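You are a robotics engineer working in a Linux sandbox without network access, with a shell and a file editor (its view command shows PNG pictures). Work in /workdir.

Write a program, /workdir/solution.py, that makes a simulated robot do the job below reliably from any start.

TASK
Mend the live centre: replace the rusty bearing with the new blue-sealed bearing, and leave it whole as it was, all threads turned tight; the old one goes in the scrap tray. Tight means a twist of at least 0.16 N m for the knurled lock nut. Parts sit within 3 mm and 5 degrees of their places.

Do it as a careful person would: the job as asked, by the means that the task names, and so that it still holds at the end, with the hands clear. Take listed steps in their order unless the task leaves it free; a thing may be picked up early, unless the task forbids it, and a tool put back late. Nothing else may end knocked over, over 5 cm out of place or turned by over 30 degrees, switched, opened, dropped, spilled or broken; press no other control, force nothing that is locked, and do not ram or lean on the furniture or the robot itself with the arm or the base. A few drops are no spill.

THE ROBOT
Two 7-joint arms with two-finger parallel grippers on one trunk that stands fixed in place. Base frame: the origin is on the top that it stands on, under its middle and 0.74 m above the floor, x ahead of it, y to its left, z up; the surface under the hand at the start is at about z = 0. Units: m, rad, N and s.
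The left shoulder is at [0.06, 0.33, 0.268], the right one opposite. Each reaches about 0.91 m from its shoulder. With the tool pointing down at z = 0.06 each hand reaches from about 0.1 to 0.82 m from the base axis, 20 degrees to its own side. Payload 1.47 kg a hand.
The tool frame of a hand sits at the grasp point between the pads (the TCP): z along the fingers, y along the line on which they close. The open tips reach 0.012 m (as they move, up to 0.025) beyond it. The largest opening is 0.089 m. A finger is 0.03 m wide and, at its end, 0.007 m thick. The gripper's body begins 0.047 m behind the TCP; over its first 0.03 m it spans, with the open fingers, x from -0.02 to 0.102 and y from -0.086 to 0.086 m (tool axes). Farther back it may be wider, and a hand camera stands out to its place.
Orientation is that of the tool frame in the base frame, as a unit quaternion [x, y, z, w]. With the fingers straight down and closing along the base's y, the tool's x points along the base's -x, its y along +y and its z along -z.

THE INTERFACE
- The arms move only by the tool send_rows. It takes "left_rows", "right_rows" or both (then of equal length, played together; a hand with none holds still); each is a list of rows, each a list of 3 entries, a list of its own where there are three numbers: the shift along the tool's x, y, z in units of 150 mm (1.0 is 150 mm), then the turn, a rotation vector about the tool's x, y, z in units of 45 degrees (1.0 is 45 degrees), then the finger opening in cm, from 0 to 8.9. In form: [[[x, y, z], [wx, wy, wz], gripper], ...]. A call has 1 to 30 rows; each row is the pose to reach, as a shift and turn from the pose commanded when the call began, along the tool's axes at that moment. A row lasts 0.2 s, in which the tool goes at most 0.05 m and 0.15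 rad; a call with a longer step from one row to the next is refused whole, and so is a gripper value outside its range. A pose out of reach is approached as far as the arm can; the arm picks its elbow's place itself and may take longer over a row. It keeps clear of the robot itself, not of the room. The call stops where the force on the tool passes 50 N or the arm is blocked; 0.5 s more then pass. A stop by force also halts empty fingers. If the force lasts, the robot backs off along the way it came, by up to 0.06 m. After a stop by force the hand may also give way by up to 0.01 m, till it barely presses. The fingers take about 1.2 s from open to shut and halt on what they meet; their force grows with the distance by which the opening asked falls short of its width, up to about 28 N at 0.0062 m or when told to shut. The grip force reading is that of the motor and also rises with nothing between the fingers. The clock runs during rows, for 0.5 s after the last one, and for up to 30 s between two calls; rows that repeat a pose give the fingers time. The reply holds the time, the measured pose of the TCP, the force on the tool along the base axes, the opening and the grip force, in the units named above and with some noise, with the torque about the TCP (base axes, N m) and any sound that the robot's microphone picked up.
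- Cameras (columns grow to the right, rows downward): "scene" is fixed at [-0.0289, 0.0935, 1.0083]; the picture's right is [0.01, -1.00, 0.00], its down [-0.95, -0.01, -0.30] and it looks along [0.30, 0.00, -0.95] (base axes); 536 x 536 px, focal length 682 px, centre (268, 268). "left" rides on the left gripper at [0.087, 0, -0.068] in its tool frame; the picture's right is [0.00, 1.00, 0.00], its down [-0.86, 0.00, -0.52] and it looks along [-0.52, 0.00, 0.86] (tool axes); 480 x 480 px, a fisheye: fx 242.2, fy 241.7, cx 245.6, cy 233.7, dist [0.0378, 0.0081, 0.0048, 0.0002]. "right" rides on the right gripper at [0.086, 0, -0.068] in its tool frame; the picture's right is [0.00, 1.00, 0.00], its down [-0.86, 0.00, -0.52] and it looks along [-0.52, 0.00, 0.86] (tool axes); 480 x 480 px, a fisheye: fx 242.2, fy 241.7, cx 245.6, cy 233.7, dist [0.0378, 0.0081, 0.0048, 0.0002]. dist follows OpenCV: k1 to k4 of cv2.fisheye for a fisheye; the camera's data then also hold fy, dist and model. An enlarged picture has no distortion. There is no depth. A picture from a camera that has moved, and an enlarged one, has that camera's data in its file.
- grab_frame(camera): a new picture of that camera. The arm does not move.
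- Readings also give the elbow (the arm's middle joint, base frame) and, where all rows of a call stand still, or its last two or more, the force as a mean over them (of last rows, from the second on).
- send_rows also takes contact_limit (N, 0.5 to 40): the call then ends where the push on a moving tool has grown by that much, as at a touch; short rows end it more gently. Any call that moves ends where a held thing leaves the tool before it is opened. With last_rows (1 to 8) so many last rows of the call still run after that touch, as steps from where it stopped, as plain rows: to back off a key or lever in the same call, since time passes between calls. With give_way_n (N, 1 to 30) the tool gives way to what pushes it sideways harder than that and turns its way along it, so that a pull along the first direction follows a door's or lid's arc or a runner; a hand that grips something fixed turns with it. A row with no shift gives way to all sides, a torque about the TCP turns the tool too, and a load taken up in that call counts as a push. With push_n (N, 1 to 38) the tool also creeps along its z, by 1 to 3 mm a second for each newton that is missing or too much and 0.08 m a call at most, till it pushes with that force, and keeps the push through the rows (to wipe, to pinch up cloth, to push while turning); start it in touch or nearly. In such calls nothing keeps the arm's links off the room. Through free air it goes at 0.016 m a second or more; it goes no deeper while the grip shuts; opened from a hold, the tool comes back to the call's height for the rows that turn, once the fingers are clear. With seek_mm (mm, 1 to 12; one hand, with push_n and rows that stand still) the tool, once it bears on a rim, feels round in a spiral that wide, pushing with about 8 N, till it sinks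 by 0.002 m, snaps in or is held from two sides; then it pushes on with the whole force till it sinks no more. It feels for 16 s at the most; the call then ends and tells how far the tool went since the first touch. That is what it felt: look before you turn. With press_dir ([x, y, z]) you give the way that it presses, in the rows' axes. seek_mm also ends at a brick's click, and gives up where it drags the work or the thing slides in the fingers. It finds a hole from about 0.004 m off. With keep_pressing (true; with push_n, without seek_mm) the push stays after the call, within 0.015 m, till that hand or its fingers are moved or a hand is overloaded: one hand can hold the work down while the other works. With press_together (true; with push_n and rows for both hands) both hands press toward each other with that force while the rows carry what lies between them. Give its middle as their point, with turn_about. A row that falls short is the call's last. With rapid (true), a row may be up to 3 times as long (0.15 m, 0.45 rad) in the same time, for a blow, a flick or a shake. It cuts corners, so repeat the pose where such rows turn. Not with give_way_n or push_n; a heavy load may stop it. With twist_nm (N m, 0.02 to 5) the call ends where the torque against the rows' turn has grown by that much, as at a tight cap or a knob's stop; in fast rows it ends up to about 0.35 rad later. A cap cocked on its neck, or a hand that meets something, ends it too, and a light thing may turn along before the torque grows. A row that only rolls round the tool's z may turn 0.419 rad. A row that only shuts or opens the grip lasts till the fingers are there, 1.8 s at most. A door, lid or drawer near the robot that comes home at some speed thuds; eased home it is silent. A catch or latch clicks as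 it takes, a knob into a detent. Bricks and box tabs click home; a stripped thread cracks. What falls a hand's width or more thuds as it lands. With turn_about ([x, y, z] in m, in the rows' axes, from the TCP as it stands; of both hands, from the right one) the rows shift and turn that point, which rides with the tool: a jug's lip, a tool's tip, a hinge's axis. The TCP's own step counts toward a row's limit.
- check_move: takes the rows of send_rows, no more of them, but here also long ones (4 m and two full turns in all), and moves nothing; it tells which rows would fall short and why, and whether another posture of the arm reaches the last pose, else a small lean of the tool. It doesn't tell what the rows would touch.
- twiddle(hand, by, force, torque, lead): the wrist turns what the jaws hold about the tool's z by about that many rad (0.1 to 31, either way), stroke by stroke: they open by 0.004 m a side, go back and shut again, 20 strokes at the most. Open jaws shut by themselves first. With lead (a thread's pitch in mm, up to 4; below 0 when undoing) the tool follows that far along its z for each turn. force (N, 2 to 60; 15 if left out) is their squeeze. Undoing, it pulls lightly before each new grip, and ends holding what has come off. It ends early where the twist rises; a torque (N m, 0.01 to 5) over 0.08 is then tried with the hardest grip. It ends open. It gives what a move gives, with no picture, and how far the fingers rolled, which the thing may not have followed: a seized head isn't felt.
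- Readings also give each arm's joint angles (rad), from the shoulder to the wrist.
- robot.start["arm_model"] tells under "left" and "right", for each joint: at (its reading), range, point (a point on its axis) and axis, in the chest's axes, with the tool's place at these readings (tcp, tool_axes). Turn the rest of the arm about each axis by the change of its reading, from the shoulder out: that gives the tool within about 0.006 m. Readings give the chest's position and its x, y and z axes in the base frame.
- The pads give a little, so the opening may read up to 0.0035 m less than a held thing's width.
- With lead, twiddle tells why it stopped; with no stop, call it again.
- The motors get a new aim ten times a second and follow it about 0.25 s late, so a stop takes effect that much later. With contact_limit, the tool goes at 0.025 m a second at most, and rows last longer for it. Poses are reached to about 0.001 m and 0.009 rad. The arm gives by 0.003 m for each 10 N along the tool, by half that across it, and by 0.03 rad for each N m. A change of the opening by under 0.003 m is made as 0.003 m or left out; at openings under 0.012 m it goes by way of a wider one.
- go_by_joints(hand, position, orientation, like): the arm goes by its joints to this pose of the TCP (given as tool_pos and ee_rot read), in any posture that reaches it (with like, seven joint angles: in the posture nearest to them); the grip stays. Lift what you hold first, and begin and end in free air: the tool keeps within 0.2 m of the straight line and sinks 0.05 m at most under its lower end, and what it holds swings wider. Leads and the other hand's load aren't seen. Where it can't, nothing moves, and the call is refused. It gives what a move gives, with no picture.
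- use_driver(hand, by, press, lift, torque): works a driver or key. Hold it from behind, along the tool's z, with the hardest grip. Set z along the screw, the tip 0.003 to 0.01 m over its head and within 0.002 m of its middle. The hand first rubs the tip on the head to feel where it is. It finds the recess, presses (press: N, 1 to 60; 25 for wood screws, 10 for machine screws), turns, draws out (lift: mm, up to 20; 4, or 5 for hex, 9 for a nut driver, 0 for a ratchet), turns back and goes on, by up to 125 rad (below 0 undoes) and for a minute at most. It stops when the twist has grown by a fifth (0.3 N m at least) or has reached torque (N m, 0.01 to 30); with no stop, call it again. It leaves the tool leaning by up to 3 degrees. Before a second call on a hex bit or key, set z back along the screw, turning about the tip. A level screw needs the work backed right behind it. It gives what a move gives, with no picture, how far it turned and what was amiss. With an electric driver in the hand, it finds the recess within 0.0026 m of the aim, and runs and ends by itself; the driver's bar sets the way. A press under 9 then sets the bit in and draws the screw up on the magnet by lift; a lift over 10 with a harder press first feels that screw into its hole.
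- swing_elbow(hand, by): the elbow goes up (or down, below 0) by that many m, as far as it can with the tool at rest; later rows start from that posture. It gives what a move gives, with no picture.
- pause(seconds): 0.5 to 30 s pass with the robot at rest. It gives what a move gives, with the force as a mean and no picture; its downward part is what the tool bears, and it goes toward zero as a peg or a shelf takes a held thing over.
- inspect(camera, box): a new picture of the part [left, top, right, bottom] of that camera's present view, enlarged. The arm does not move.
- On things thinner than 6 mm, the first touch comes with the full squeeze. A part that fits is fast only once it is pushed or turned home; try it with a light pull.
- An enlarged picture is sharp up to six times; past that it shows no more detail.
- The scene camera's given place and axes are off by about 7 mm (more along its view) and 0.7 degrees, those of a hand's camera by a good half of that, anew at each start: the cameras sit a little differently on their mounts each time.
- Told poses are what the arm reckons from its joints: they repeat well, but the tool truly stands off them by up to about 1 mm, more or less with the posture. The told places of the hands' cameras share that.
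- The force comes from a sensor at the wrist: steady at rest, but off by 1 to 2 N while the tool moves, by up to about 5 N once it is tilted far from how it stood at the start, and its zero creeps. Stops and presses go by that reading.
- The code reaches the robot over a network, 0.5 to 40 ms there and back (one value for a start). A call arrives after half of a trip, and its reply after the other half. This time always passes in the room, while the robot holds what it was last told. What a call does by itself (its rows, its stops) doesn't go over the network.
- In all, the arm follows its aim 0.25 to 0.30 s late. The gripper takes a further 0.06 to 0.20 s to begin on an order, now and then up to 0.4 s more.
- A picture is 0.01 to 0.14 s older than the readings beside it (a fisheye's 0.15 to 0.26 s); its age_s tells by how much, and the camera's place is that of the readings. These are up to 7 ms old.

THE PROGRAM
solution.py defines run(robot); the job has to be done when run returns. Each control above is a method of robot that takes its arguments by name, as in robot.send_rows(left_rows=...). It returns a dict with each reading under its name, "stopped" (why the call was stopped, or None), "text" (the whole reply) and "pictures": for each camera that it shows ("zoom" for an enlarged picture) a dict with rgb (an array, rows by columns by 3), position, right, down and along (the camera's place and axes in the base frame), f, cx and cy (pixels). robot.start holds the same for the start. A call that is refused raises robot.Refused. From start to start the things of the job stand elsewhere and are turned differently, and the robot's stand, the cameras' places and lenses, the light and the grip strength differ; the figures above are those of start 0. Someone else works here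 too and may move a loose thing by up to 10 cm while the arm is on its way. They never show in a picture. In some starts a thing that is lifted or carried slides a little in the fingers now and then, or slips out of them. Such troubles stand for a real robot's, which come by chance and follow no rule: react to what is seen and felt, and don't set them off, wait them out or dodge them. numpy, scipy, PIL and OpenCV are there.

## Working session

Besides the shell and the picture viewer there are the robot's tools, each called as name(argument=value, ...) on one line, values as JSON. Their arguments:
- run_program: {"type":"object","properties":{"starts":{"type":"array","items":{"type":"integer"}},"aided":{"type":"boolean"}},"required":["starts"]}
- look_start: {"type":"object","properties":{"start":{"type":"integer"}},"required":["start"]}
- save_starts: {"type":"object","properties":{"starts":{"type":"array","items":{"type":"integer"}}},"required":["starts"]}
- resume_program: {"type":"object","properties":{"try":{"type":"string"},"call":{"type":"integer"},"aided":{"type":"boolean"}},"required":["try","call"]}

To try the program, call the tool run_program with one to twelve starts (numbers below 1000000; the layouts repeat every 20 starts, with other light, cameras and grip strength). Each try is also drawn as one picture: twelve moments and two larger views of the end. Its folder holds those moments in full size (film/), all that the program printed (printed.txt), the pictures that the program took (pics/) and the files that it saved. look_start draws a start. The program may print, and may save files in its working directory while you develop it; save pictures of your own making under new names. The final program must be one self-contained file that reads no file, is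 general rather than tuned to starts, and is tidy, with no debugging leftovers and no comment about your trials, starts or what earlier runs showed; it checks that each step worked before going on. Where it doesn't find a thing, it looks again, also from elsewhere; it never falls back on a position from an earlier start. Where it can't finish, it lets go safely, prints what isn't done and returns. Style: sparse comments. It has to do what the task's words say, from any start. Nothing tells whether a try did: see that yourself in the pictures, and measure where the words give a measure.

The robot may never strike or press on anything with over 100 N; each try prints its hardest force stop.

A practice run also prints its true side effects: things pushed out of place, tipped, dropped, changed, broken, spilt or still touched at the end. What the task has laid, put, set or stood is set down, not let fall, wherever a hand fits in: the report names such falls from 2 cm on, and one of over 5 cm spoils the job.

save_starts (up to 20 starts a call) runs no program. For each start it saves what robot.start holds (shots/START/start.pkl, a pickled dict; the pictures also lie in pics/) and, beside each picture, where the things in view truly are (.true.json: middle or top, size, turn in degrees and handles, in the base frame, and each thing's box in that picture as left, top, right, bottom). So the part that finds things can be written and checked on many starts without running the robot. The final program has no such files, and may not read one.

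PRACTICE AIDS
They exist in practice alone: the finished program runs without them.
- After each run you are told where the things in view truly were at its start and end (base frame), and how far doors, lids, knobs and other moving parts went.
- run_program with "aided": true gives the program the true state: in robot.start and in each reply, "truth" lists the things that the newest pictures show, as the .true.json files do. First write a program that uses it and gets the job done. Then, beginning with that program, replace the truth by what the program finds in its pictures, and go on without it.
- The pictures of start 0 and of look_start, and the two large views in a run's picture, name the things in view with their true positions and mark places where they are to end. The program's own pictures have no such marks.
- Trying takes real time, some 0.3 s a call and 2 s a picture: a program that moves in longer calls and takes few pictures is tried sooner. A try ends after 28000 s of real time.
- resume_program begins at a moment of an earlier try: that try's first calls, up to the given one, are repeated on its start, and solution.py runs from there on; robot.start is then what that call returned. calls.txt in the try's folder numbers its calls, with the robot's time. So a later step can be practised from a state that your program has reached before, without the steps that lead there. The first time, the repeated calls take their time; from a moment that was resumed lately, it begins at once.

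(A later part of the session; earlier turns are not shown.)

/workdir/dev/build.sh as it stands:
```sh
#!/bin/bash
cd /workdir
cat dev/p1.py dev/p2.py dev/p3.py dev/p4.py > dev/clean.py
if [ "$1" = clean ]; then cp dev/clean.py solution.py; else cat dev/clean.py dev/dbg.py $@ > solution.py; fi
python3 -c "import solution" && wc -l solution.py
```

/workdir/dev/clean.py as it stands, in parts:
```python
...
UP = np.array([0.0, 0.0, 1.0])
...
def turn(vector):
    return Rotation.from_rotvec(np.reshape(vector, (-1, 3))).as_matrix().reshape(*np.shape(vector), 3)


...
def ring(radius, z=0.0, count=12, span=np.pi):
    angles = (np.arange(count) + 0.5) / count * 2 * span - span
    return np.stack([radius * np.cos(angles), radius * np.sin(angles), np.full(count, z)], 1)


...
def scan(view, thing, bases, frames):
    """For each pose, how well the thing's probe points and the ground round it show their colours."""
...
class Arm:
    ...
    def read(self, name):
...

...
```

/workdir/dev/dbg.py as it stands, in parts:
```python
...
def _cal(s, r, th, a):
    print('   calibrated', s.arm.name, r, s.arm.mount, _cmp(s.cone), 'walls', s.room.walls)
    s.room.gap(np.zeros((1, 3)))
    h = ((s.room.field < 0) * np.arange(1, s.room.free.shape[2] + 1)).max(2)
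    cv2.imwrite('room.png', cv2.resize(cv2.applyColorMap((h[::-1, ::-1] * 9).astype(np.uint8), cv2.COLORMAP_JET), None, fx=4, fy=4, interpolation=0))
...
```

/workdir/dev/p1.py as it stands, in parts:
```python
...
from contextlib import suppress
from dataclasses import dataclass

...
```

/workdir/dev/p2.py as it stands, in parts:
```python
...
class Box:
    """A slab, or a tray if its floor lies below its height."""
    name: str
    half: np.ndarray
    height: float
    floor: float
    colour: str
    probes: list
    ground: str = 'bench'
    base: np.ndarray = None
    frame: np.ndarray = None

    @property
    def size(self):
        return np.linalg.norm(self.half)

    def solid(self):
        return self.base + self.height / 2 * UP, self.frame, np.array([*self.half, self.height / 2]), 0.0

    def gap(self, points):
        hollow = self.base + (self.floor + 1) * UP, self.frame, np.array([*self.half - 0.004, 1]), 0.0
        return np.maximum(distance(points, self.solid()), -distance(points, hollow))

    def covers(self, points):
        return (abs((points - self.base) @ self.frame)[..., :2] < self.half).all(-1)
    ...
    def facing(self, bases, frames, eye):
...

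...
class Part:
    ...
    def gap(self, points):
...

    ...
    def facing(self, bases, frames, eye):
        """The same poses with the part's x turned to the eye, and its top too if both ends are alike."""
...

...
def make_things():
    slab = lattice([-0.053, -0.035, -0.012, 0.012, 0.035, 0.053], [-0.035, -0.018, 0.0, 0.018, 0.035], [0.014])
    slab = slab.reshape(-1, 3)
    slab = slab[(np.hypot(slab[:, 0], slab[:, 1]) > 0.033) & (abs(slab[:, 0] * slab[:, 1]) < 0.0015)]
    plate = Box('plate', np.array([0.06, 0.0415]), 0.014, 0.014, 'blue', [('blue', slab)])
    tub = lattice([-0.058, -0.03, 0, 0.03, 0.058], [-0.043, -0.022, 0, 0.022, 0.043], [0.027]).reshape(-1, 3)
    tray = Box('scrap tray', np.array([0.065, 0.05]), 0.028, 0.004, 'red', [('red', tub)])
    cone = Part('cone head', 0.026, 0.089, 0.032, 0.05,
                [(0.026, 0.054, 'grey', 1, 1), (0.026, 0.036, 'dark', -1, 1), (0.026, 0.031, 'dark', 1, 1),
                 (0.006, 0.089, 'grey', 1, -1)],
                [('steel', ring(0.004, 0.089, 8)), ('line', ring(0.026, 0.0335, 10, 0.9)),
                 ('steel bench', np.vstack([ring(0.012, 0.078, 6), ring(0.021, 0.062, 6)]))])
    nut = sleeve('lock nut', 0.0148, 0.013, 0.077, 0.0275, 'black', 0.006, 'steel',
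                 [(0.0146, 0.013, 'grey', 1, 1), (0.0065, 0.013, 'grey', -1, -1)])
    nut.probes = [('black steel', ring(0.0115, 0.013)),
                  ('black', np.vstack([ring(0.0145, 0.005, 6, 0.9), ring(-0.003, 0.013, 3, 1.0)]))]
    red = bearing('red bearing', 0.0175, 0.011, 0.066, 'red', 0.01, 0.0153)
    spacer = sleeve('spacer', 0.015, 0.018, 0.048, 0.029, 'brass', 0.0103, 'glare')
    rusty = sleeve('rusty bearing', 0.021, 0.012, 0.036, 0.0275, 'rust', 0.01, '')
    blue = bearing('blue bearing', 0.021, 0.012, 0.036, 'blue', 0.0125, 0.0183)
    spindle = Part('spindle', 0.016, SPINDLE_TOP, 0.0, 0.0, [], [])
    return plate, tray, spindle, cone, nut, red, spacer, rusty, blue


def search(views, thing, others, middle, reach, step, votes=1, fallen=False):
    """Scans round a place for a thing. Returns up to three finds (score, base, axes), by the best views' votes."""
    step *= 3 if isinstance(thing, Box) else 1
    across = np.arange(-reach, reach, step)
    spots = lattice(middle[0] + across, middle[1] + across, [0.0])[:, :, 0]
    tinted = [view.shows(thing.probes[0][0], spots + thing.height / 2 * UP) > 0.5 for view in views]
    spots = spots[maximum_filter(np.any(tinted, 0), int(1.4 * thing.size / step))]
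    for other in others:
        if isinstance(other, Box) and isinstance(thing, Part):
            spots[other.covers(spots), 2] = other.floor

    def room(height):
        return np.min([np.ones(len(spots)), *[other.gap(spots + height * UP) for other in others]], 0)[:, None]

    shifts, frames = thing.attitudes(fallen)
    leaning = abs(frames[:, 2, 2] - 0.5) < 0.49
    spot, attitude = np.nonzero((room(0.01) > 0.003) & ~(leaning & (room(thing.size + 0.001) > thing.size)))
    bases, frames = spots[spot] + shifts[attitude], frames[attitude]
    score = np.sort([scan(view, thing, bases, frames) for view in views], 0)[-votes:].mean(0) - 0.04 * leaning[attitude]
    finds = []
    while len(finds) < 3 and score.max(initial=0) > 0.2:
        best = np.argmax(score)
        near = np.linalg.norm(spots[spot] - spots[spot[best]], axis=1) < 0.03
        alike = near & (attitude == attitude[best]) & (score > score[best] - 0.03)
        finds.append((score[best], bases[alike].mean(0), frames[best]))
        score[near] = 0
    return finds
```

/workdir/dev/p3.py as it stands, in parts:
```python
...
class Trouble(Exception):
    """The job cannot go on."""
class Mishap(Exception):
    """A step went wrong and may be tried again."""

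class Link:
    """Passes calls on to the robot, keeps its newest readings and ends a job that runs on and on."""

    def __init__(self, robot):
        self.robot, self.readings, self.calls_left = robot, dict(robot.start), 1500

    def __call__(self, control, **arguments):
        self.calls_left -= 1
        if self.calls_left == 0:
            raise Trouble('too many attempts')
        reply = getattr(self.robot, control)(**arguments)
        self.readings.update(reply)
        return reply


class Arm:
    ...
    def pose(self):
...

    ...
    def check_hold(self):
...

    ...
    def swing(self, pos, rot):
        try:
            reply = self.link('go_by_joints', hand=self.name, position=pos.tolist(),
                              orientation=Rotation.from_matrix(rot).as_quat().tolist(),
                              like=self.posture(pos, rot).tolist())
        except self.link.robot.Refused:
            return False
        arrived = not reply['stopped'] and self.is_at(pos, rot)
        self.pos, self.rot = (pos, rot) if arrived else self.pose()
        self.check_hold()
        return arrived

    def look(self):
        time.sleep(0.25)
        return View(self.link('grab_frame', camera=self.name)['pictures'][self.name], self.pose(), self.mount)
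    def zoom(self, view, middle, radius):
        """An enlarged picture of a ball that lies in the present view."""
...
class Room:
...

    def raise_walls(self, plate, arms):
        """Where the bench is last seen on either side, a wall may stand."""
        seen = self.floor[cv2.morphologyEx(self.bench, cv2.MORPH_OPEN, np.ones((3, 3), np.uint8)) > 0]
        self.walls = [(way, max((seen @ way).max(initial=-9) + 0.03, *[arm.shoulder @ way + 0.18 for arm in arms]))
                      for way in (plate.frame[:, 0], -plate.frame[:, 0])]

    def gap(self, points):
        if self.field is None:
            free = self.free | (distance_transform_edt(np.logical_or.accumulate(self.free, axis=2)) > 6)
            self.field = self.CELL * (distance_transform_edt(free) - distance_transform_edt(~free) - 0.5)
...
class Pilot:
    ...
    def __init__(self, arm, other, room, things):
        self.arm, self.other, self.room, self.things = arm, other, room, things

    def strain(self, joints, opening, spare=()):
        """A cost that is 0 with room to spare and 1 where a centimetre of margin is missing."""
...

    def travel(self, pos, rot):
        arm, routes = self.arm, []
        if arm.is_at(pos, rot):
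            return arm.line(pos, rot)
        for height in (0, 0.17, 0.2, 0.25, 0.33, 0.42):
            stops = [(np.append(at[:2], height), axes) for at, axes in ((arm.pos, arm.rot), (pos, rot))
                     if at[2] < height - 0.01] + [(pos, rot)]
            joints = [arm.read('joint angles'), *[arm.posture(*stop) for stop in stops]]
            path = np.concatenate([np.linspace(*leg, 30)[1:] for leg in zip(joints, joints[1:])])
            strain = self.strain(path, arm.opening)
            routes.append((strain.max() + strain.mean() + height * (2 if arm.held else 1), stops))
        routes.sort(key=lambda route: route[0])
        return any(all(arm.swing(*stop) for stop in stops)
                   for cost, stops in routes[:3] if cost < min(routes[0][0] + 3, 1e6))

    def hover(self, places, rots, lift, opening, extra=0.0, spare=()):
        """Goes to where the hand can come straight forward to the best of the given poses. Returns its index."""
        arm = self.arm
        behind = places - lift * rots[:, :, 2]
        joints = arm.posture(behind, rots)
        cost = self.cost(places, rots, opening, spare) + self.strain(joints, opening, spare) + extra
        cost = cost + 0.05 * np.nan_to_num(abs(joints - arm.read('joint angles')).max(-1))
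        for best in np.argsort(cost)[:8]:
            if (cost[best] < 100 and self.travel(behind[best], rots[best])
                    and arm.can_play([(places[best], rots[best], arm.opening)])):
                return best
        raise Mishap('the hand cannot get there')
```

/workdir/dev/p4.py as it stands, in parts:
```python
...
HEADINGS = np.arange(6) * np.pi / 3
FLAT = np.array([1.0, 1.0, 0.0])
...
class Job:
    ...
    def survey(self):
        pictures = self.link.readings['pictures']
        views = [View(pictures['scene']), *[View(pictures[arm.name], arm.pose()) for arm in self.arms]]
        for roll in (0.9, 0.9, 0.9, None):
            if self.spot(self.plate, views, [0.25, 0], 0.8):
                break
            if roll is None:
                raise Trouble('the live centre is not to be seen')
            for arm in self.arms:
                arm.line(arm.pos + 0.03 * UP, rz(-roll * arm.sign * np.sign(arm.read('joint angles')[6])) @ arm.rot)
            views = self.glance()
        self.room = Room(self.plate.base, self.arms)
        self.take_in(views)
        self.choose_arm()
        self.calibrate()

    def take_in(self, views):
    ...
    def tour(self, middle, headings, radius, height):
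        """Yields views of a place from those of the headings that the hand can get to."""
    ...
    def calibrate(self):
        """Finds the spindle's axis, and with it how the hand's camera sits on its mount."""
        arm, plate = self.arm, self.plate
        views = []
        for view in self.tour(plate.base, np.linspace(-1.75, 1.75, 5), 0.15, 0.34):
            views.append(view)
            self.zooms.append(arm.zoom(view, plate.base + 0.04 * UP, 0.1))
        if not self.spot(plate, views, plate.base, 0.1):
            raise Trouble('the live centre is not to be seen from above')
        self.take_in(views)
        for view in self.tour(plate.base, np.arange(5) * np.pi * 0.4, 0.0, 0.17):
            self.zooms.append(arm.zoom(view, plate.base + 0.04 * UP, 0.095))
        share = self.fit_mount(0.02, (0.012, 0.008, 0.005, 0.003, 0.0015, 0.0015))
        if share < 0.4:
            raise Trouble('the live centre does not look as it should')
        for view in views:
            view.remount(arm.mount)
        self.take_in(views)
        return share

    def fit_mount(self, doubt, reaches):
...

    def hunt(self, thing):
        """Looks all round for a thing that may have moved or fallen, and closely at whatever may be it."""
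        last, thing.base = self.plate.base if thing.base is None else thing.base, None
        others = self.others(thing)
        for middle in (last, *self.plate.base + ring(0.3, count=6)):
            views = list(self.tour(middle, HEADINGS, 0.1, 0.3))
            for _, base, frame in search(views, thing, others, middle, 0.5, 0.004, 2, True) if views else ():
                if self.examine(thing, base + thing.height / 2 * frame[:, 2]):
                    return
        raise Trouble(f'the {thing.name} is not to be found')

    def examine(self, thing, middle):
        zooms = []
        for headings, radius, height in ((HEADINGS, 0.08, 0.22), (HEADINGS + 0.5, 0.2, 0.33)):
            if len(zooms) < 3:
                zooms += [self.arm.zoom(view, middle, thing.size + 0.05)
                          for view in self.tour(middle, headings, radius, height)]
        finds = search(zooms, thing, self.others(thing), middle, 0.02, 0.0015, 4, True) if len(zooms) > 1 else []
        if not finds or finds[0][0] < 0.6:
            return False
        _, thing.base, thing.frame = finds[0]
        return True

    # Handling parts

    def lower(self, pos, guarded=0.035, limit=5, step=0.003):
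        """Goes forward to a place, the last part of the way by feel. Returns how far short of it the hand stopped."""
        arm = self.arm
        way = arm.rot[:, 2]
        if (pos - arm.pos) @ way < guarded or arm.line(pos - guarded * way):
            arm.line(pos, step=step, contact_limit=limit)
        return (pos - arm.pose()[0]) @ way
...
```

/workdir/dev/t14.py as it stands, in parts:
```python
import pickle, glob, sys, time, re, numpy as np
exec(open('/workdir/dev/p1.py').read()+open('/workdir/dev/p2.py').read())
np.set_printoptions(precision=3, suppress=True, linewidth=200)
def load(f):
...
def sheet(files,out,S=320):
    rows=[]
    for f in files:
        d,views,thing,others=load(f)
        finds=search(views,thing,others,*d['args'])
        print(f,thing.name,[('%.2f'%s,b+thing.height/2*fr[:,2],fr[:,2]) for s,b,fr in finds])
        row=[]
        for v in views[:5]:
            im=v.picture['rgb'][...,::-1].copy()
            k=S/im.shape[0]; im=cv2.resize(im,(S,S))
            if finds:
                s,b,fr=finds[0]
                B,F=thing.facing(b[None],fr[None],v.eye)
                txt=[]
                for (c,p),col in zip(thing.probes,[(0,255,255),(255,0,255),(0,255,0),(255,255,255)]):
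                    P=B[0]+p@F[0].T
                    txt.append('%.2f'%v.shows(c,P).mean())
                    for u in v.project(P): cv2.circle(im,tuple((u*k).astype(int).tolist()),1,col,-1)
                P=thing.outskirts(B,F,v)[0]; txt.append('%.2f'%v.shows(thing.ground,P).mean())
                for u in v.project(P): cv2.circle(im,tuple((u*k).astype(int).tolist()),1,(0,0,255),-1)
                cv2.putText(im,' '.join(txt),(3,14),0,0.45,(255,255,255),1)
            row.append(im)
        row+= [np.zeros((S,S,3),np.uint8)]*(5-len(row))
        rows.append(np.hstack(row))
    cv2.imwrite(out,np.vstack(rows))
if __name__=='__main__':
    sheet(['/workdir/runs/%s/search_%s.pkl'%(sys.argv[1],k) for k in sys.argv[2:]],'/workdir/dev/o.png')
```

View /workdir/dev/o.png

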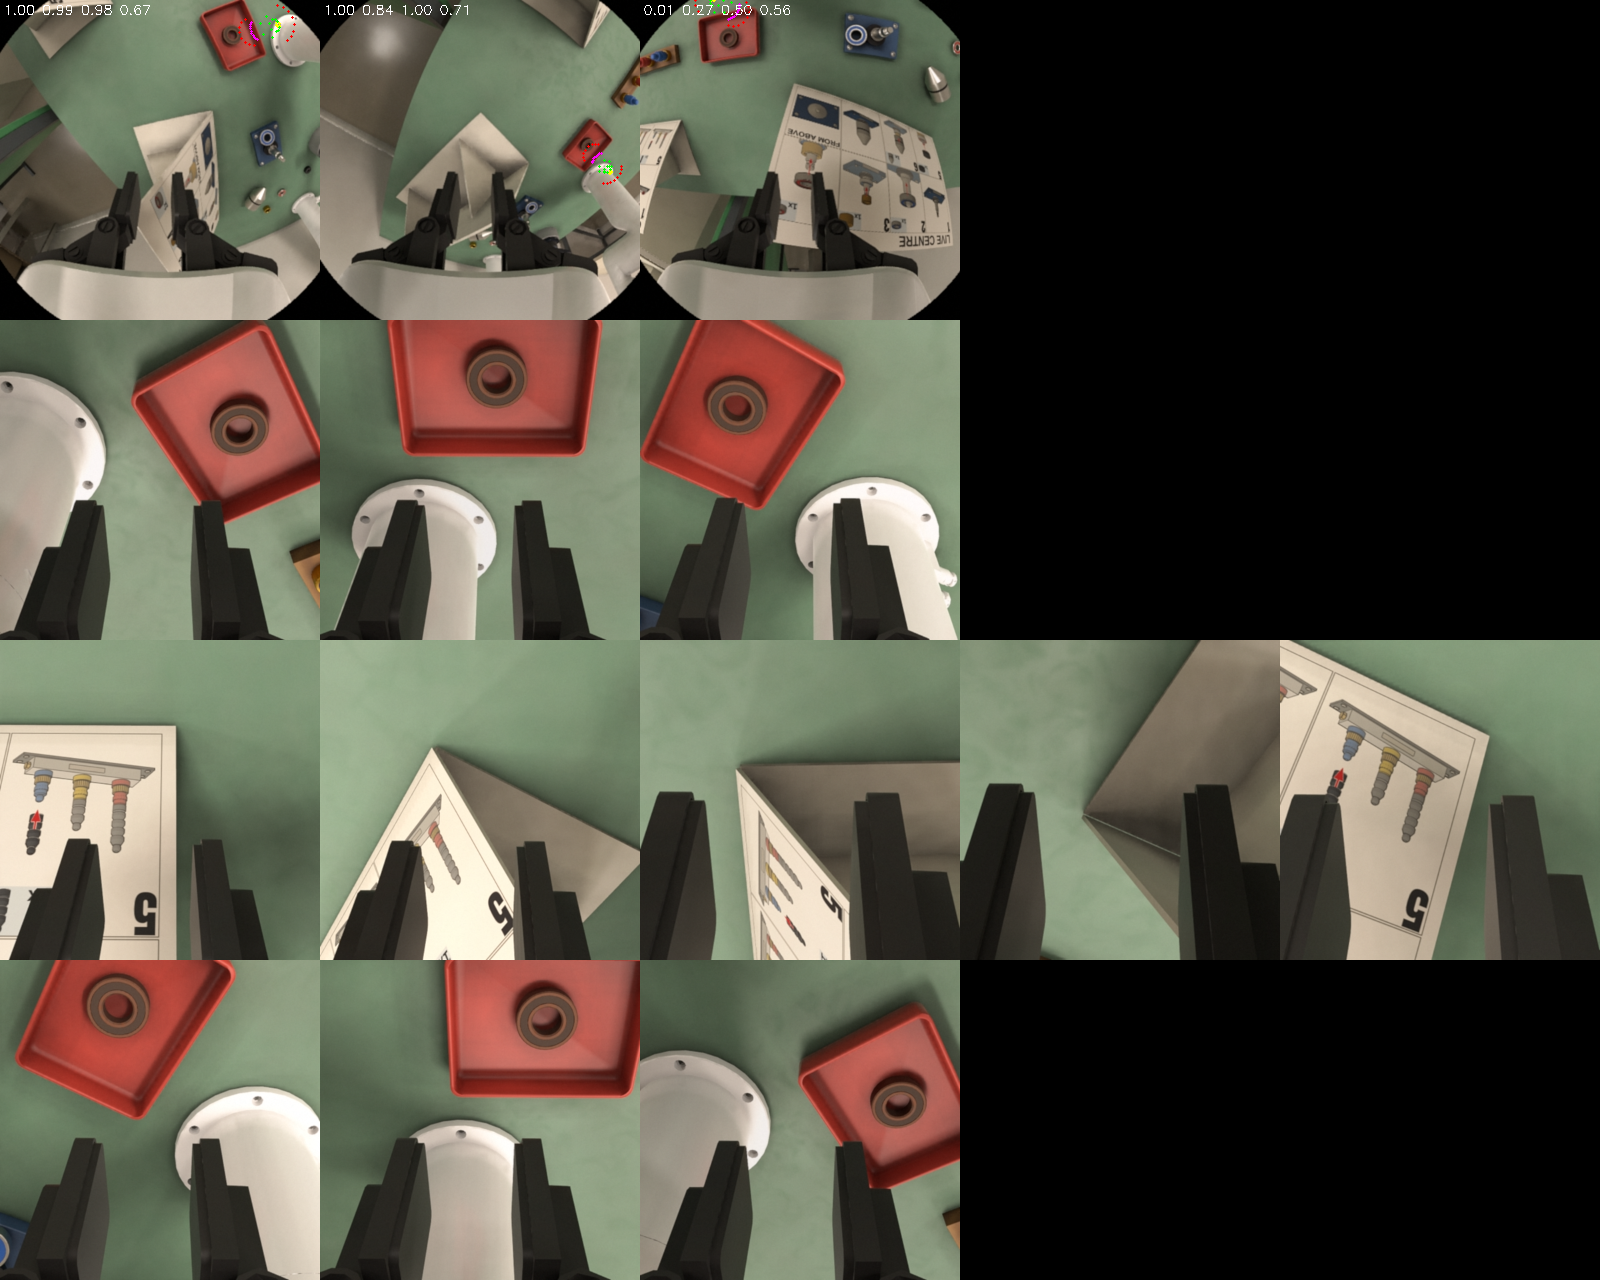

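View /workdir/runs/017_start8/film.png

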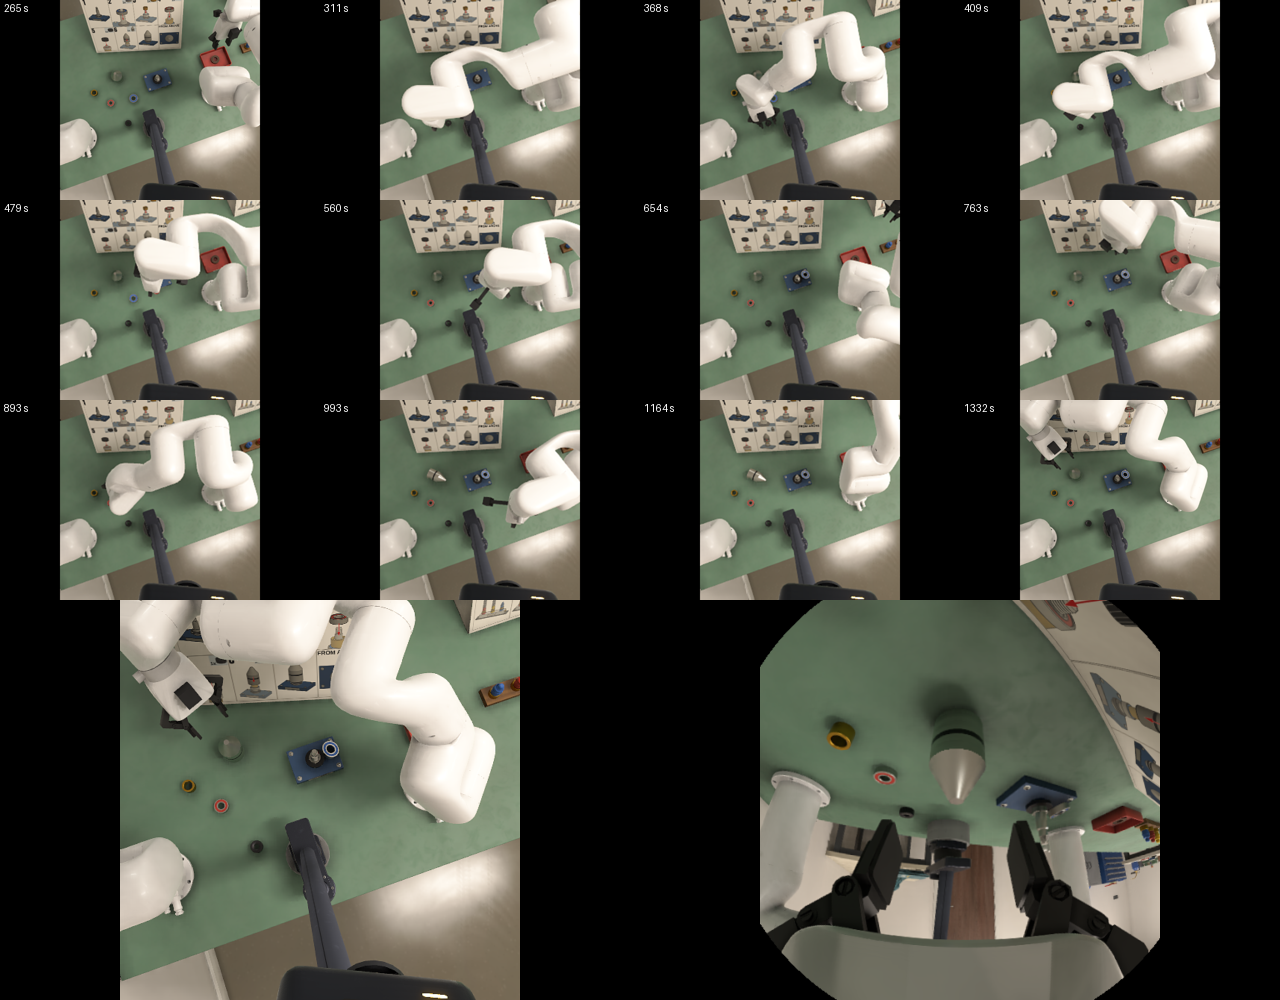

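```bash
cd /workdir; python3 - <<'E'
import re
p=open('dev/p2.py').read()
p=p.replace("[('steel', ring(0.004, 0.089, 8)),","[('steel glare', ring(0.004, 0.086, 8)),")
p=p.replace("""    score = np.sort([scan(view, thing, bases, frames) for view in views], 0)[-votes:].mean(0) - 0.04 * leaning[attitude]
""","""    score = vote(views, votes, thing, bases, frames) - 0.04 * leaning[attitude]
""")
p=p.replace("""def search(views,""","""def vote(views, votes, thing, bases, frames):
    return np.sort([scan(view, thing, bases, frames) for view in views], 0)[-votes:].mean(0)


def polish(views, votes, part, base, frame):
    \"\"\"Lets a part that may be propped up on something drift in place and tilt to where it scores best.\"\"\"
    noise = np.random.default_rng(0).normal(size=(2, 1500, 3)) * (np.arange(1500) > 0)[:, None]
    for spread in (0.008, 0.006, 0.004, 0.002, 0.001):
        frames = turn(spread / part.size * noise[0]) @ frame
        bases = base + part.height / 2 * (frame[:, 2] - frames[:, :, 2]) + spread * noise[1]
        score = vote(views, votes, part, bases, frames)
        base, frame = bases[np.argmax(score)], frames[np.argmax(score)]
    return score.max(), base, frame


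def search(views,""")
open('dev/p2.py','w').write(p)
E
cat > dev/t15.py <<'E'
exec(open('/workdir/dev/t14.py').read().split("def sheet")[0])
for run in sys.argv[1:]:
  for f in sorted(glob.glob('/workdir/runs/%s/search_*.pkl'%run),key=lambda f:int(re.findall(r'\d+',f)[-1])):
    d,views,thing,others=load(f)
    t0=time.time()
    finds=search(views,thing,others,*d['args'])
    if d['args'][1]>0.1:
        wide=finds; print('WIDE',f[-9:],thing.name,len(views),[('%.2f'%s,b+thing.height/2*fr[:,2]) for s,b,fr in finds]); continue
    mid=d['args'][0]
    w=min(wide,key=lambda w:np.linalg.norm(w[1]+thing.height/2*w[2][:,2]-mid))
    t1=time.time()
    P=[polish(views,4,thing,b,fr) for s,b,fr in [w]+finds[:1]]
    print('   ',f[-9:],len(views),mid,'plain','%.2f'%finds[0][0] if finds else '-',[('%.2f'%s,b+thing.height/2*fr[:,2],fr[:,2].round(2)) for s,b,fr in P],'%.1f'%(time.time()-t1))
E
python3 dev/t15.py 017_start8 | sed 's/array//g' | cut -c1-250
```

```text
WIDE h_198.pkl spacer 3 [('0.79', ([0.101, 0.195, 0.015]))]
    h_209.pkl 3 [0.101 0.195 0.015] plain 0.94 [('0.98', ([0.1  , 0.194, 0.018]), ([ 1.  ,  0.01, -0.01])), ('0.98', ([0.101, 0.194, 0.017]), ([ 1.  ,  0.02, -0.04]))] 0.2
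WIDE h_253.pkl lock nut 1 [('1.00', ([0.059, 0.148, 0.015])), ('0.51', ([-0.041,  0.022,  0.015])), ('0.47', ([ 0.014, -0.226,  0.015]))]
    h_262.pkl 3 [0.059 0.148 0.015] plain 0.94 [('0.98', ([0.054, 0.151, 0.004]), ([-0.09,  0.18,  0.98])), ('0.98', ([0.055, 0.15 , 0.005]), ([-0.12, -0.25,  0.96]))] 0.2
WIDE h_319.pkl red bearing 5 [('0.88', ([ 0.162, -0.067,  0.015])), ('0.27', ([ 0.218, -0.367,  0.019])), ('0.24', ([ 0.156, -0.331,  0.018]))]
    h_339.pkl 6 [ 0.162 -0.067  0.015] plain 0.95 [('1.00', ([ 0.161, -0.069,  0.015]), ([-0.57,  0.08,  0.81])), ('1.00', ([ 0.16 , -0.067,  0.013]), ([-0.62, -0.  ,  0.78]))] 0.3
WIDE h_393.pkl blue bearing 5 [('0.53', ([ 0.218, -0.134,  0.02 ])), ('0.34', ([ 0.186, -0.13 ,  0.035])), ('0.31', ([ 0.258, -0.102,  0.021]))]
    h_407.pkl 4 [ 0.218 -0.134  0.02 ] plain 0.24 [('0.59', ([ 0.218, -0.131,  0.027]), ([ 0.15, -0.2 ,  0.97])), ('0.28', ([ 0.218, -0.151,  0.029]), ([0.81, 0.54, 0.24]))] 0.2
    h_419.pkl 4 [ 0.186 -0.13   0.035] plain 0.20 [('0.26', ([ 0.178, -0.142,  0.03 ]), ([ 0.25,  0.88, -0.41])), ('0.31', ([ 0.173, -0.133,  0.011]), ([ 0.72,  0.56, -0.41]))] 0.2
    h_436.pkl 5 [ 0.258 -0.102  0.021] plain 0.23 [('0.25', ([ 0.259, -0.094,  0.031]), ([ 0.87, -0.48, -0.08])), ('0.32', ([ 0.251, -0.128,  0.004]), ([ 0.08,  0.97, -0.25]))] 0.2
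WIDE h_438.pkl blue bearing 1 [('0.67', ([ 0.223, -0.132,  0.02 ])), ('0.38', ([ 0.179, -0.04 ,  0.035])), ('0.32', ([ 0.175, -0.14 ,  0.035]))]
    h_452.pkl 4 [ 0.223 -0.132  0.02 ] plain 0.24 [('0.58', ([ 0.218, -0.131,  0.027]), ([ 0.  , -0.31,  0.95])), ('0.31', ([ 0.211, -0.135,  0.048]), ([ 0.75, -0.55, -0.36]))] 0.2
    h_472.pkl 6 [ 0.179 -0.04   0.035] plain 0.29 [('0.29', ([ 0.19 , -0.025,  0.026]), ([-0.2 ,  0.78, -0.59])), ('0.34', ([ 0.185, -0.036,  0.017]), ([-0.64,  0.06,  0.77]))] 0.3
    h_489.pkl 5 [ 0.175 -0.14   0.035] plain 0.22 [('0.29', ([ 0.176, -0.125,  0.046]), ([ 0.69,  0.67, -0.28])), ('0.33', ([ 0.174, -0.143,  0.024]), ([0.51, 0.81, 0.3 ]))] 0.2
WIDE h_497.pkl blue bearing 4 [('0.50', ([ 0.215, -0.13 ,  0.02 ])), ('0.30', ([ 0.219, -0.162,  0.021])), ('0.30', ([ 0.183, -0.15 ,  0.035]))]
    h_511.pkl 4 [ 0.215 -0.13   0.02 ] plain 0.24 [('0.60', ([ 0.218, -0.131,  0.027]), ([ 0.13, -0.23,  0.97])), ('0.58', ([ 0.219, -0.13 ,  0.028]), ([-0.02, -0.34,  0.94]))] 0.2
    h_525.pkl 4 [ 0.219 -0.162  0.021] plain 0.22 [('0.29', ([ 0.214, -0.157,  0.016]), ([0.94, 0.28, 0.18])), ('0.26', ([ 0.214, -0.16 ,  0.028]), ([ 0.98, -0.1 ,  0.2 ]))] 0.2
    h_544.pkl 5 [ 0.183 -0.15   0.035] plain 0.23 [('0.24', ([ 0.178, -0.147,  0.017]), ([-0.69,  0.72, -0.06])), ('0.26', ([ 0.202, -0.151,  0.018]), ([-0.4 ,  0.76, -0.51]))] 0.2
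WIDE h_552.pkl blue bearing 2 [('0.34', ([ 0.219, -0.132,  0.02 ]))]
    h_568.pkl 4 [ 0.219 -0.132  0.02 ] plain 0.24 [('0.59', ([ 0.219, -0.13 ,  0.028]), ([-0.02, -0.35,  0.94])), ('0.31', ([ 0.238, -0.132, -0.001]), ([0.04, 0.09, 1.  ]))] 0.2
WIDE h_574.pkl blue bearing 2 [('0.38', ([ 0.185, -0.041,  0.035])), ('0.36', ([ 0.247, -0.04 ,  0.035])), ('0.35', ([ 0.219, -0.136,  0.035]))]
    h_595.pkl 6 [ 0.185 -0.041  0.035] plain 0.30 [('0.36', ([ 0.178, -0.039,  0.027]), ([-0.93, -0.36,  0.05])), ('0.32', ([ 0.177, -0.035,  0.029]), ([-0.99,  0.01, -0.11]))] 0.3
    h_609.pkl 4 [ 0.247 -0.04   0.035] plain 0.27 [('0.32', ([ 0.244, -0.04 ,  0.029]), ([0.79, 0.56, 0.27])), ('0.33', ([ 0.242, -0.04 ,  0.029]), ([ 0.28,  0.95, -0.16]))] 0.2
    h_623.pkl 4 [ 0.219 -0.136  0.035] plain 0.26 [('0.32', ([ 0.22 , -0.135,  0.036]), ([0.2 , 0.96, 0.21])), ('0.28', ([ 0.216, -0.149,  0.032]), ([0.89, 0.38, 0.25]))] 0.2
WIDE h_629.pkl blue bearing 2 [('0.37', ([ 0.243, -0.038,  0.035])), ('0.33', ([ 0.185, -0.034,  0.035])), ('0.28', ([ 0.219, -0.138,  0.02 ]))]
    h_648.pkl 5 [ 0.243 -0.038  0.035] plain 0.27 [('0.29', ([ 0.246, -0.04 ,  0.032]), ([-0.28,  0.95,  0.11])), ('0.34', ([ 0.244, -0.038,  0.03 ]), ([ 0.38,  0.91, -0.18]))] 0.2
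    h_668.pkl 6 [ 0.185 -0.034  0.035] plain 0.32 [('0.31', ([ 0.194, -0.037,  0.028]), ([-0.56,  0.65,  0.52])), ('0.30', ([ 0.199, -0.039,  0.053]), ([-0.38,  0.81, -0.45]))] 0.2
    h_682.pkl 4 [ 0.219 -0.138  0.02 ] plain 0.24 [('0.62', ([ 0.218, -0.132,  0.027]), ([ 0.15, -0.26,  0.95])), ('0.29', ([ 0.221, -0.131,  0.043]), ([0.35, 0.9 , 0.25]))] 0.2
WIDE h_686.pkl blue bearing 2 [('0.45', ([ 0.223, -0.132,  0.02 ])), ('0.34', ([ 0.239, -0.036,  0.035])), ('0.29', ([ 0.179, -0.14 ,  0.035]))]
    h_700.pkl 4 [ 0.223 -0.132  0.02 ] plain 0.24 [('0.58', ([ 0.218, -0.131,  0.028]), ([ 0.11, -0.25,  0.96])), ('0.58', ([ 0.218, -0.132,  0.027]), ([ 0.13, -0.3 ,  0.95]))] 0.2
    h_719.pkl 5 [ 0.239 -0.036  0.035] plain 0.27 [('0.37', ([ 0.243, -0.039,  0.029]), ([0.83, 0.56, 0.07])), ('0.32', ([ 0.243, -0.037,  0.03 ]), ([ 0.1 ,  0.98, -0.18]))] 0.2
    h_738.pkl 5 [ 0.179 -0.14   0.035] plain 0.22 [('0.32', ([ 0.174, -0.142,  0.023]), ([0.53, 0.79, 0.32])), ('0.34', ([ 0.173, -0.134,  0.01 ]), ([ 0.68,  0.6 , -0.43]))] 0.2
WIDE h_776.pkl cone head 5 [('1.00', ([0.285, 0.086, 0.026])), ('0.67', ([0.309, 0.112, 0.026])), ('0.50', ([ 0.401, -0.102,  0.026]))]
    h_787.pkl 3 [0.285 0.088 0.026] plain 0.57 [('0.90', ([0.291, 0.088, 0.025]), ([-0.61, -0.75, -0.27])), ('0.91', ([0.293, 0.09 , 0.025]), ([-0.54, -0.76, -0.35]))] 0.1
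    h_800.pkl 3 [0.309 0.112 0.026] plain 0.53 [('0.60', ([0.309, 0.109, 0.025]), ([-0.71, -0.71, -0.02])), ('0.60', ([0.309, 0.109, 0.025]), ([-0.71, -0.71, -0.02]))] 0.1
    h_823.pkl 7 [ 0.401 -0.102  0.026] plain - [('0.16', ([ 0.399, -0.108,  0.012]), ([ 0.9 , -0.44, -0.03]))] 0.1
WIDE h_825.pkl cone head 1 [('0.63', ([ 0.309, -0.192,  0.026])), ('0.62', ([ 0.323, -0.146,  0.026])), ('0.61', ([ 0.301, -0.22 ,  0.026]))]
    h_836.pkl 3 [ 0.309 -0.192  0.026] plain - [('0.19', ([ 0.318, -0.19 ,  0.022]), ([ 0.8 , -0.47, -0.38]))] 0.0
    h_847.pkl 3 [ 0.323 -0.146  0.026] plain - [('0.12', ([ 0.331, -0.142,  0.032]), ([ 0.92, -0.29, -0.28]))] 0.0
    h_861.pkl 4 [ 0.301 -0.22   0.026] plain - [('0.14', ([ 0.311, -0.218,  0.021]), ([ 0.78, -0.49, -0.38]))] 0.1
WIDE h_869.pkl cone head 4 [('0.59', ([ 0.371, -0.234,  0.026])), ('0.58', ([ 0.409, -0.574,  0.026])), ('0.50', ([ 0.377, -0.194,  0.026]))]
    h_895.pkl 8 [ 0.371 -0.234  0.026] plain - [('0.30', ([ 0.354, -0.246,  0.007]), ([ 0.86, -0.5 , -0.06]))] 0.1
    h_921.pkl 8 [ 0.409 -0.574  0.026] plain - [('0.16', ([ 0.403, -0.58 ,  0.036]), ([ 0.02, -1.  ,  0.  ]))] 0.1
    h_947.pkl 8 [ 0.377 -0.194  0.026] plain - [('0.26', ([ 0.371, -0.211,  0.011]), ([ 0.94, -0.3 ,  0.15]))] 0.1
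WIDE h_957.pkl cone head 3 [('0.63', ([ 0.155, -0.382,  0.044])), ('0.50', ([0.283, 0.088, 0.026])), ('0.46', ([ 0.439, -0.58 ,  0.026]))]
    h_966.pkl 3 [ 0.155 -0.382  0.044] plain - [('0.11', ([ 0.154, -0.36 ,  0.034]), ([0.24, 0.09, 0.97]))] 0.0
    h_986.pkl 5 [ 0.439 -0.58   0.026] plain - [('0.24', ([ 0.426, -0.585,  0.006]), ([0.99, 0.11, 0.13]))] 0.1
    h_995.pkl 3 [ 0.155 -0.348  0.044] plain - [('0.10', ([ 0.149, -0.401,  0.064]), ([-0.36, -0.39,  0.85]))] 0.0
WIDE h_999.pkl cone head 2 [('0.98', ([0.285, 0.084, 0.026])), ('0.60', ([0.311, 0.108, 0.026])), ('0.45', ([ 0.404, -0.099,  0.026]))]
    _1011.pkl 4 [0.287 0.084 0.026] plain 0.50 [('0.79', ([0.289, 0.088, 0.025]), ([-0.68, -0.69, -0.23])), ('0.77', ([0.289, 0.088, 0.024]), ([-0.65, -0.72, -0.24]))] 0.2
    _1023.pkl 4 [0.311 0.108 0.026] plain 0.32 [('0.48', ([0.31 , 0.111, 0.025]), ([-0.68, -0.73, -0.04])), ('0.48', ([0.311, 0.11 , 0.025]), ([-0.72, -0.69, -0.07]))] 0.2
    _1048.pkl 7 [ 0.404 -0.099  0.026] plain - [('0.18', ([ 0.391, -0.112,  0.035]), ([ 0.91, -0.17, -0.38]))] 0.1
WIDE _1054.pkl cone head 2 [('0.95', ([0.287, 0.086, 0.026])), ('0.50', ([0.309, 0.112, 0.026])), ('0.43', ([0.543, 0.142, 0.026]))]
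    _1066.pkl 4 [0.287 0.086 0.026] plain 0.47 [('0.78', ([0.291, 0.088, 0.025]), ([-0.64, -0.71, -0.3 ])), ('0.77', ([0.291, 0.089, 0.026]), ([-0.63, -0.72, -0.29]))] 0.2
    _1078.pkl 4 [0.309 0.112 0.026] plain 0.38 [('0.47', ([0.31 , 0.111, 0.024]), ([-0.73, -0.68, -0.07])), ('0.48', ([0.31 , 0.11 , 0.025]), ([-0.71, -0.7 , -0.08]))] 0.2
    _1087.pkl 3 [0.543 0.142 0.026] plain - [('0.17', ([0.521, 0.121, 0.031]), ([-0.19, -0.98, -0.05]))] 0.1
WIDE _1091.pkl cone head 2 [('0.48', ([0.299, 0.102, 0.026])), ('0.37', ([0.267, 0.068, 0.044])), ('0.31', ([0.265, 0.102, 0.026]))]
    _1103.pkl 4 [0.299 0.102 0.026] plain 0.69 [('0.53', ([0.288, 0.093, 0.025]), ([ 0.7 ,  0.46, -0.55])), ('0.72', ([0.284, 0.088, 0.031]), ([-0.67, -0.75, -0.03]))] 0.2
```

```bash
cd /workdir; python3 - <<'E'
s=open('dev/t14.py').read()
s=s.replace("        print(f,thing.name,","        if 'P' in sys.argv[1]: finds=[polish(views,4,thing,d['args'][0]-thing.height/2*UP,np.eye(3))]\n        print(f,thing.name,").replace("(sys.argv[1],k)","(sys.argv[1].strip('P'),k)").replace("S=320","S=400").replace("views[:5]","views[:4]").replace("5-len","4-len")
open('dev/t14.py','w').write(s)
E
python3 dev/t14.py 017_start8P 407 682
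```

```text
/workdir/runs/017_start8/search_407.pkl blue bearing [('0.59', array([ 0.218, -0.131,  0.027]), array([ 0.149, -0.197,  0.969]))]
/workdir/runs/017_start8/search_682.pkl blue bearing [('0.62', array([ 0.218, -0.132,  0.027]), array([ 0.146, -0.259,  0.955]))]
```

View /workdir/dev/o.png

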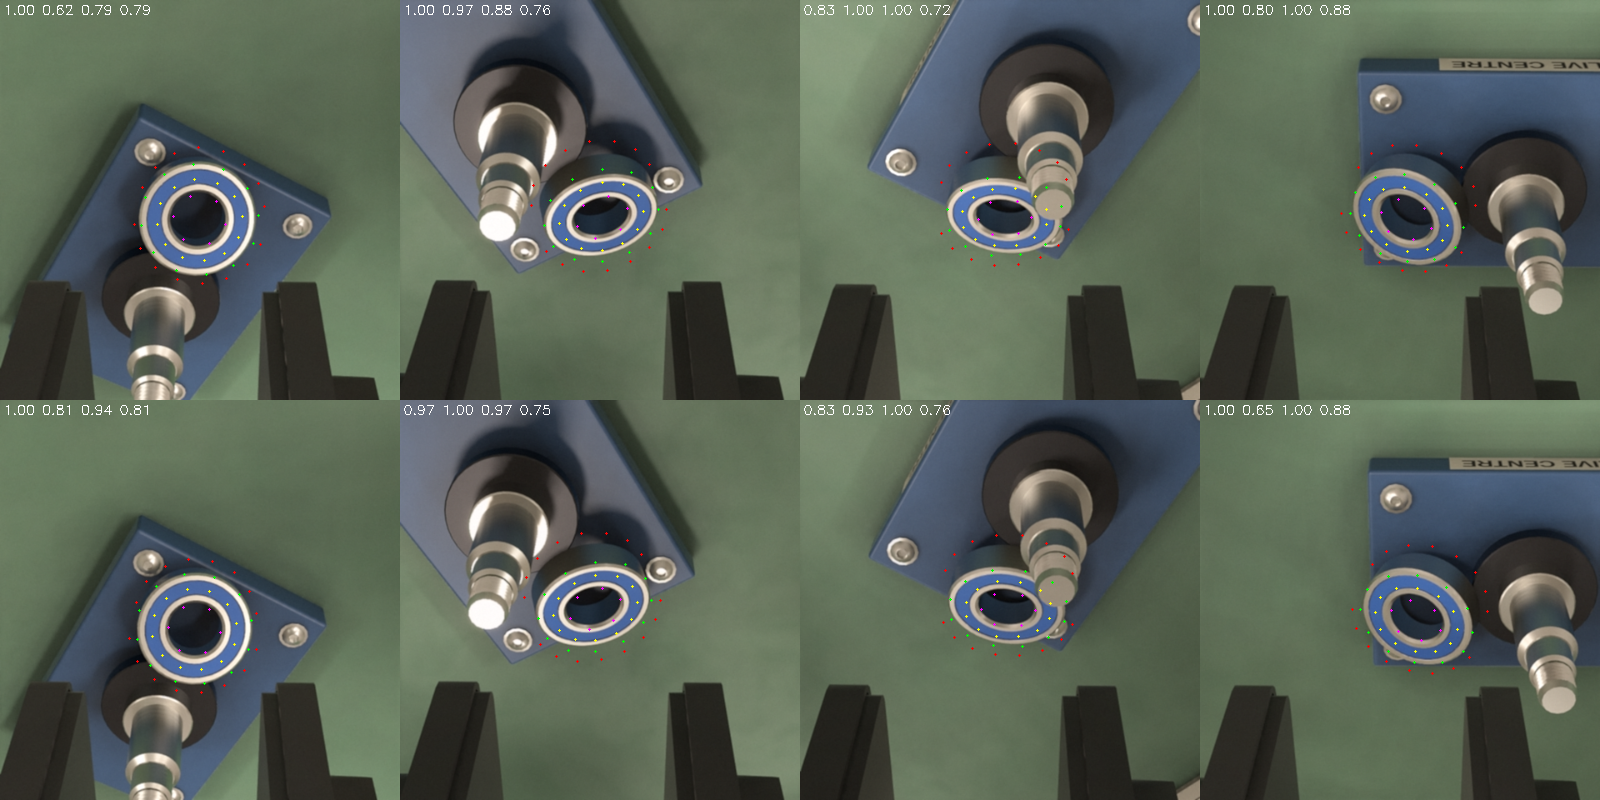

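```bash
cd /workdir; python3 - <<'E'
p=open('dev/p2.py').read()
p=p.replace("""    base: np.ndarray = None
    frame: np.ndarray = None

    @property
    def size(self):
        return np.linalg.norm(self.half)
""","""    base: np.ndarray = None
    frame: np.ndarray = None
    reversible = False

    @property
    def size(self):
        return np.linalg.norm(self.half)
""")
p=p.replace("""    return score.max(), base, frame
""","""    (base,), (frame,) = part.facing(base[None], frame[None], base + 9 * UP)
    return score.max(), base, frame
""")
p=p.replace("Returns up to three finds","Returns up to four finds").replace("len(finds) < 3","len(finds) < 4")
open('dev/p2.py','w').write(p)

p=open('dev/p3.py').read()
old=p[p.index("    def raise_walls"):p.index("    def gap(self, points):\n        if self.field")]
new='''    def raise_walls(self, plate, arms):
        """Where the bench is last seen to either side and beyond the plate, a wall may stand."""
        seen = self.floor[cv2.morphologyEx(self.bench, cv2.MORPH_OPEN, np.ones((3, 3), np.uint8)) > 0]
        side, back = plate.frame[:, 0], plate.frame[:, 1] * np.sign(plate.frame[:, 1] @ plate.base)
        room = [plate.base + 0.25 * back, *[arm.shoulder for arm in arms]]
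        self.walls = [(way, max((seen @ way).max(initial=-9) + 0.03, (room @ way).max() + 0.18))
                      for way in (side, -side, back)]

'''
p=p.replace(old,new)
old=p[p.index("        routes.sort(key"):p.index("    def hover(self, places")]
new='''        routes.sort(key=lambda route: route[0])
        for cost, stops in routes[:3]:
            if cost > min(routes[0][0] + 3, 1e6):
                break
            if all(arm.swing(*stop) for stop in stops):
                return True
        return False

'''
p=p.replace(old,new)
p=p.replace("""        self.pos, self.rot = (pos, rot) if arrived else self.pose()
        self.check_hold()
        return arrived
""","""        self.pos, self.rot = (pos, rot) if arrived else self.pose()
        self.check_hold()
        if 'force' in (reply['stopped'] or ''):
            raise Mishap('the hand met something on its way')
        return arrived
""") if 0 else p
open('dev/p3.py','w').write(p)

p=open('dev/p4.py').read()
old=p[p.index("    def hunt(self"):p.index("    # Handling parts")]
new='''    def hunt(self, thing):
        """Looks all round for a thing that may have moved or fallen, and closely at whatever may be it."""
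        last, thing.base = self.plate.base if thing.base is None else thing.base, None
        others = self.others(thing)
        for middle in (last, self.plate.base, *self.plate.base + ring(0.22, count=4)):
            views = list(self.tour(middle, HEADINGS, 0.1, 0.3))
            for score, base, frame in search(views, thing, others, middle, 0.5, 0.004, 2, True) if views else ():
                centre = base + thing.height / 2 * frame[:, 2]
                if score > 0.3 and self.room.gap(centre[None] + 0.1 * UP) > 0 and self.examine(thing, centre, frame):
                    return
                others.append(replace(self.spindle, base=centre * FLAT, radius=0.008))
        raise Trouble(f'the {thing.name} is not to be found')

    def examine(self, thing, middle, frame):
        zooms = []
        for headings, radius, height in ((HEADINGS, 0.07 + min(thing.size, 0.05), 0.22), (HEADINGS + 0.5, 0.17, 0.33)):
            if len(zooms) < 4:
                zooms += [self.arm.zoom(view, middle, thing.size + 0.05)
                          for view in self.tour(middle, headings, radius, height)]
        if len(zooms) < 2:
            return False
        finds = search(zooms, thing, self.others(thing), middle, 0.01 + thing.size / 2, 0.0015, 4, True)[:1]
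        finds.append((0.0, middle - thing.height / 2 * frame[:, 2], frame))
        if thing.reversible and finds[0][0] < 0.7:
            finds = [polish(zooms, 4, thing, *find[1:]) for find in finds]
        score, base, frame = max(finds, key=lambda find: find[0])
        if score > 0.47:
            thing.base, thing.frame = base, frame
        return score > 0.47

'''
p=p.replace(old,new)
p=p.replace("        self.take_in(views)\n        return share\n","        self.take_in(views)\n")
p=p.replace("""        share = self.fit_mount(0.02, (0.012, 0.008, 0.005, 0.003, 0.0015, 0.0015))
        if share < 0.4:""","""        if self.fit_mount(0.02, (0.012, 0.008, 0.005, 0.003, 0.0015, 0.0015)) < 0.4:""")
open('dev/p4.py','w').write(p)
p=open('dev/p1.py').read()
p=p.replace("from dataclasses import dataclass","from dataclasses import dataclass, replace")
open('dev/p1.py','w').write(p)
E
python3 - <<'E'
p=open('/workdir/dev/p3.py').read()
old=p[p.index("        for cost, stops in routes[:3]:"):p.index("    def hover(self, places")]
new='''        return any(all(arm.swing(*stop) for stop in stops)
                   for cost, stops in routes[:3] if cost < min(routes[0][0] + 3, 1e6))

'''
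p=p.replace(old,new)
p=p.replace("""        self.pos, self.rot = (pos, rot) if arrived else self.pose()
        self.check_hold()
""","""        self.pos, self.rot = (pos, rot) if arrived else self.pose()
        self.check_hold()
        if 'force' in (reply['stopped'] or ''):
            raise Bump('the hand met something on its way')
""")
p=p.replace('''class Link:''','''class Bump(Mishap):
    """The hand was stopped on a way that seemed free."""


class Link:''')
open('/workdir/dev/p3.py','w').write(p)
E
grep -rhE "go_b.*stopped" runs/*/printed.txt | cut -c1-200 | head -20; grep -rhoE "stopped[^0-9]*" runs/*/calls.txt | sort | uniq -c | sort -rn | head
```

```text
      #120 235.8 go_b p=[0.4298, -0.0618, 0.1414] yaw=-135 tilt=0.1 F=[0.1, 0.1, -0.2] Tz=-0.010 w=0.0000  stopped (left hand): the held thing left the tool; the comma
      #981 1165.3 go_b p=[0.6129, -0.4736, 0.3277] yaw=25 tilt=3.1 F=[0.0, 1.8, -0.8] Tz=0.020 w=0.0239  stopped (right hand): the force on the tool passed its limit
      #982 1166.5 go_b p=[0.6107, -0.4658, 0.3271] yaw=20 tilt=5.0 F=[-0.2, 2.3, -0.7] Tz=-0.030 w=0.0239  stopped (right hand): the force on the tool passed its limit
      #983 1167.6 go_b p=[0.6088, -0.4608, 0.3269] yaw=14 tilt=6.6 F=[-0.6, 0.4, -0.2] Tz=0.050 w=0.0239  stopped (right hand): the force on the tool passed its limit
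```

```bash
cd /workdir; python3 - <<'E'
p=open('/workdir/dev/p3.py').read()
p=p.replace("class Bump(Mishap):","class Bump(Exception):").replace("raise Bump('the hand met something on its way')","raise Bump")
p=p.replace("""        self.arm, self.other, self.room, self.things = arm, other, room, things
""","""        self.arm, self.other, self.room, self.things = arm, other, room, things
        self.bumps = 0
""")
p=p.replace("""    def travel(self, pos, rot):
""","""    def travel(self, pos, rot):
        \"\"\"Takes the lowest way that seems clear; after a bump, a high one.\"\"\"
""")
p=p.replace("height * (2 if arm.held else 1), stops))","height * (1 + bool(arm.held) - 10 * self.bumps), stops))")
p=p.replace("""        return any(all(arm.swing(*stop) for stop in stops)
                   for cost, stops in routes[:3] if cost < min(routes[0][0] + 3, 1e6))
""","""        try:
            return any(all(arm.swing(*stop) for stop in stops)
                       for cost, stops in routes[:3] if cost < min(routes[0][0] + 3, 1e6))
        except Bump:
            self.bumps = 1
            return False
""")
open('/workdir/dev/p3.py','w').write(p)
d=open('/workdir/dev/dbg.py').read()
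d=d.replace("'walls', s.room.walls)","'walls', [(w.round(2), round(o - w @ s.plate.base, 2)) for w, o in s.room.walls])")
open('/workdir/dev/dbg.py','w').write(d)
E
dev/build.sh
```

```text
1341 solution.py
```

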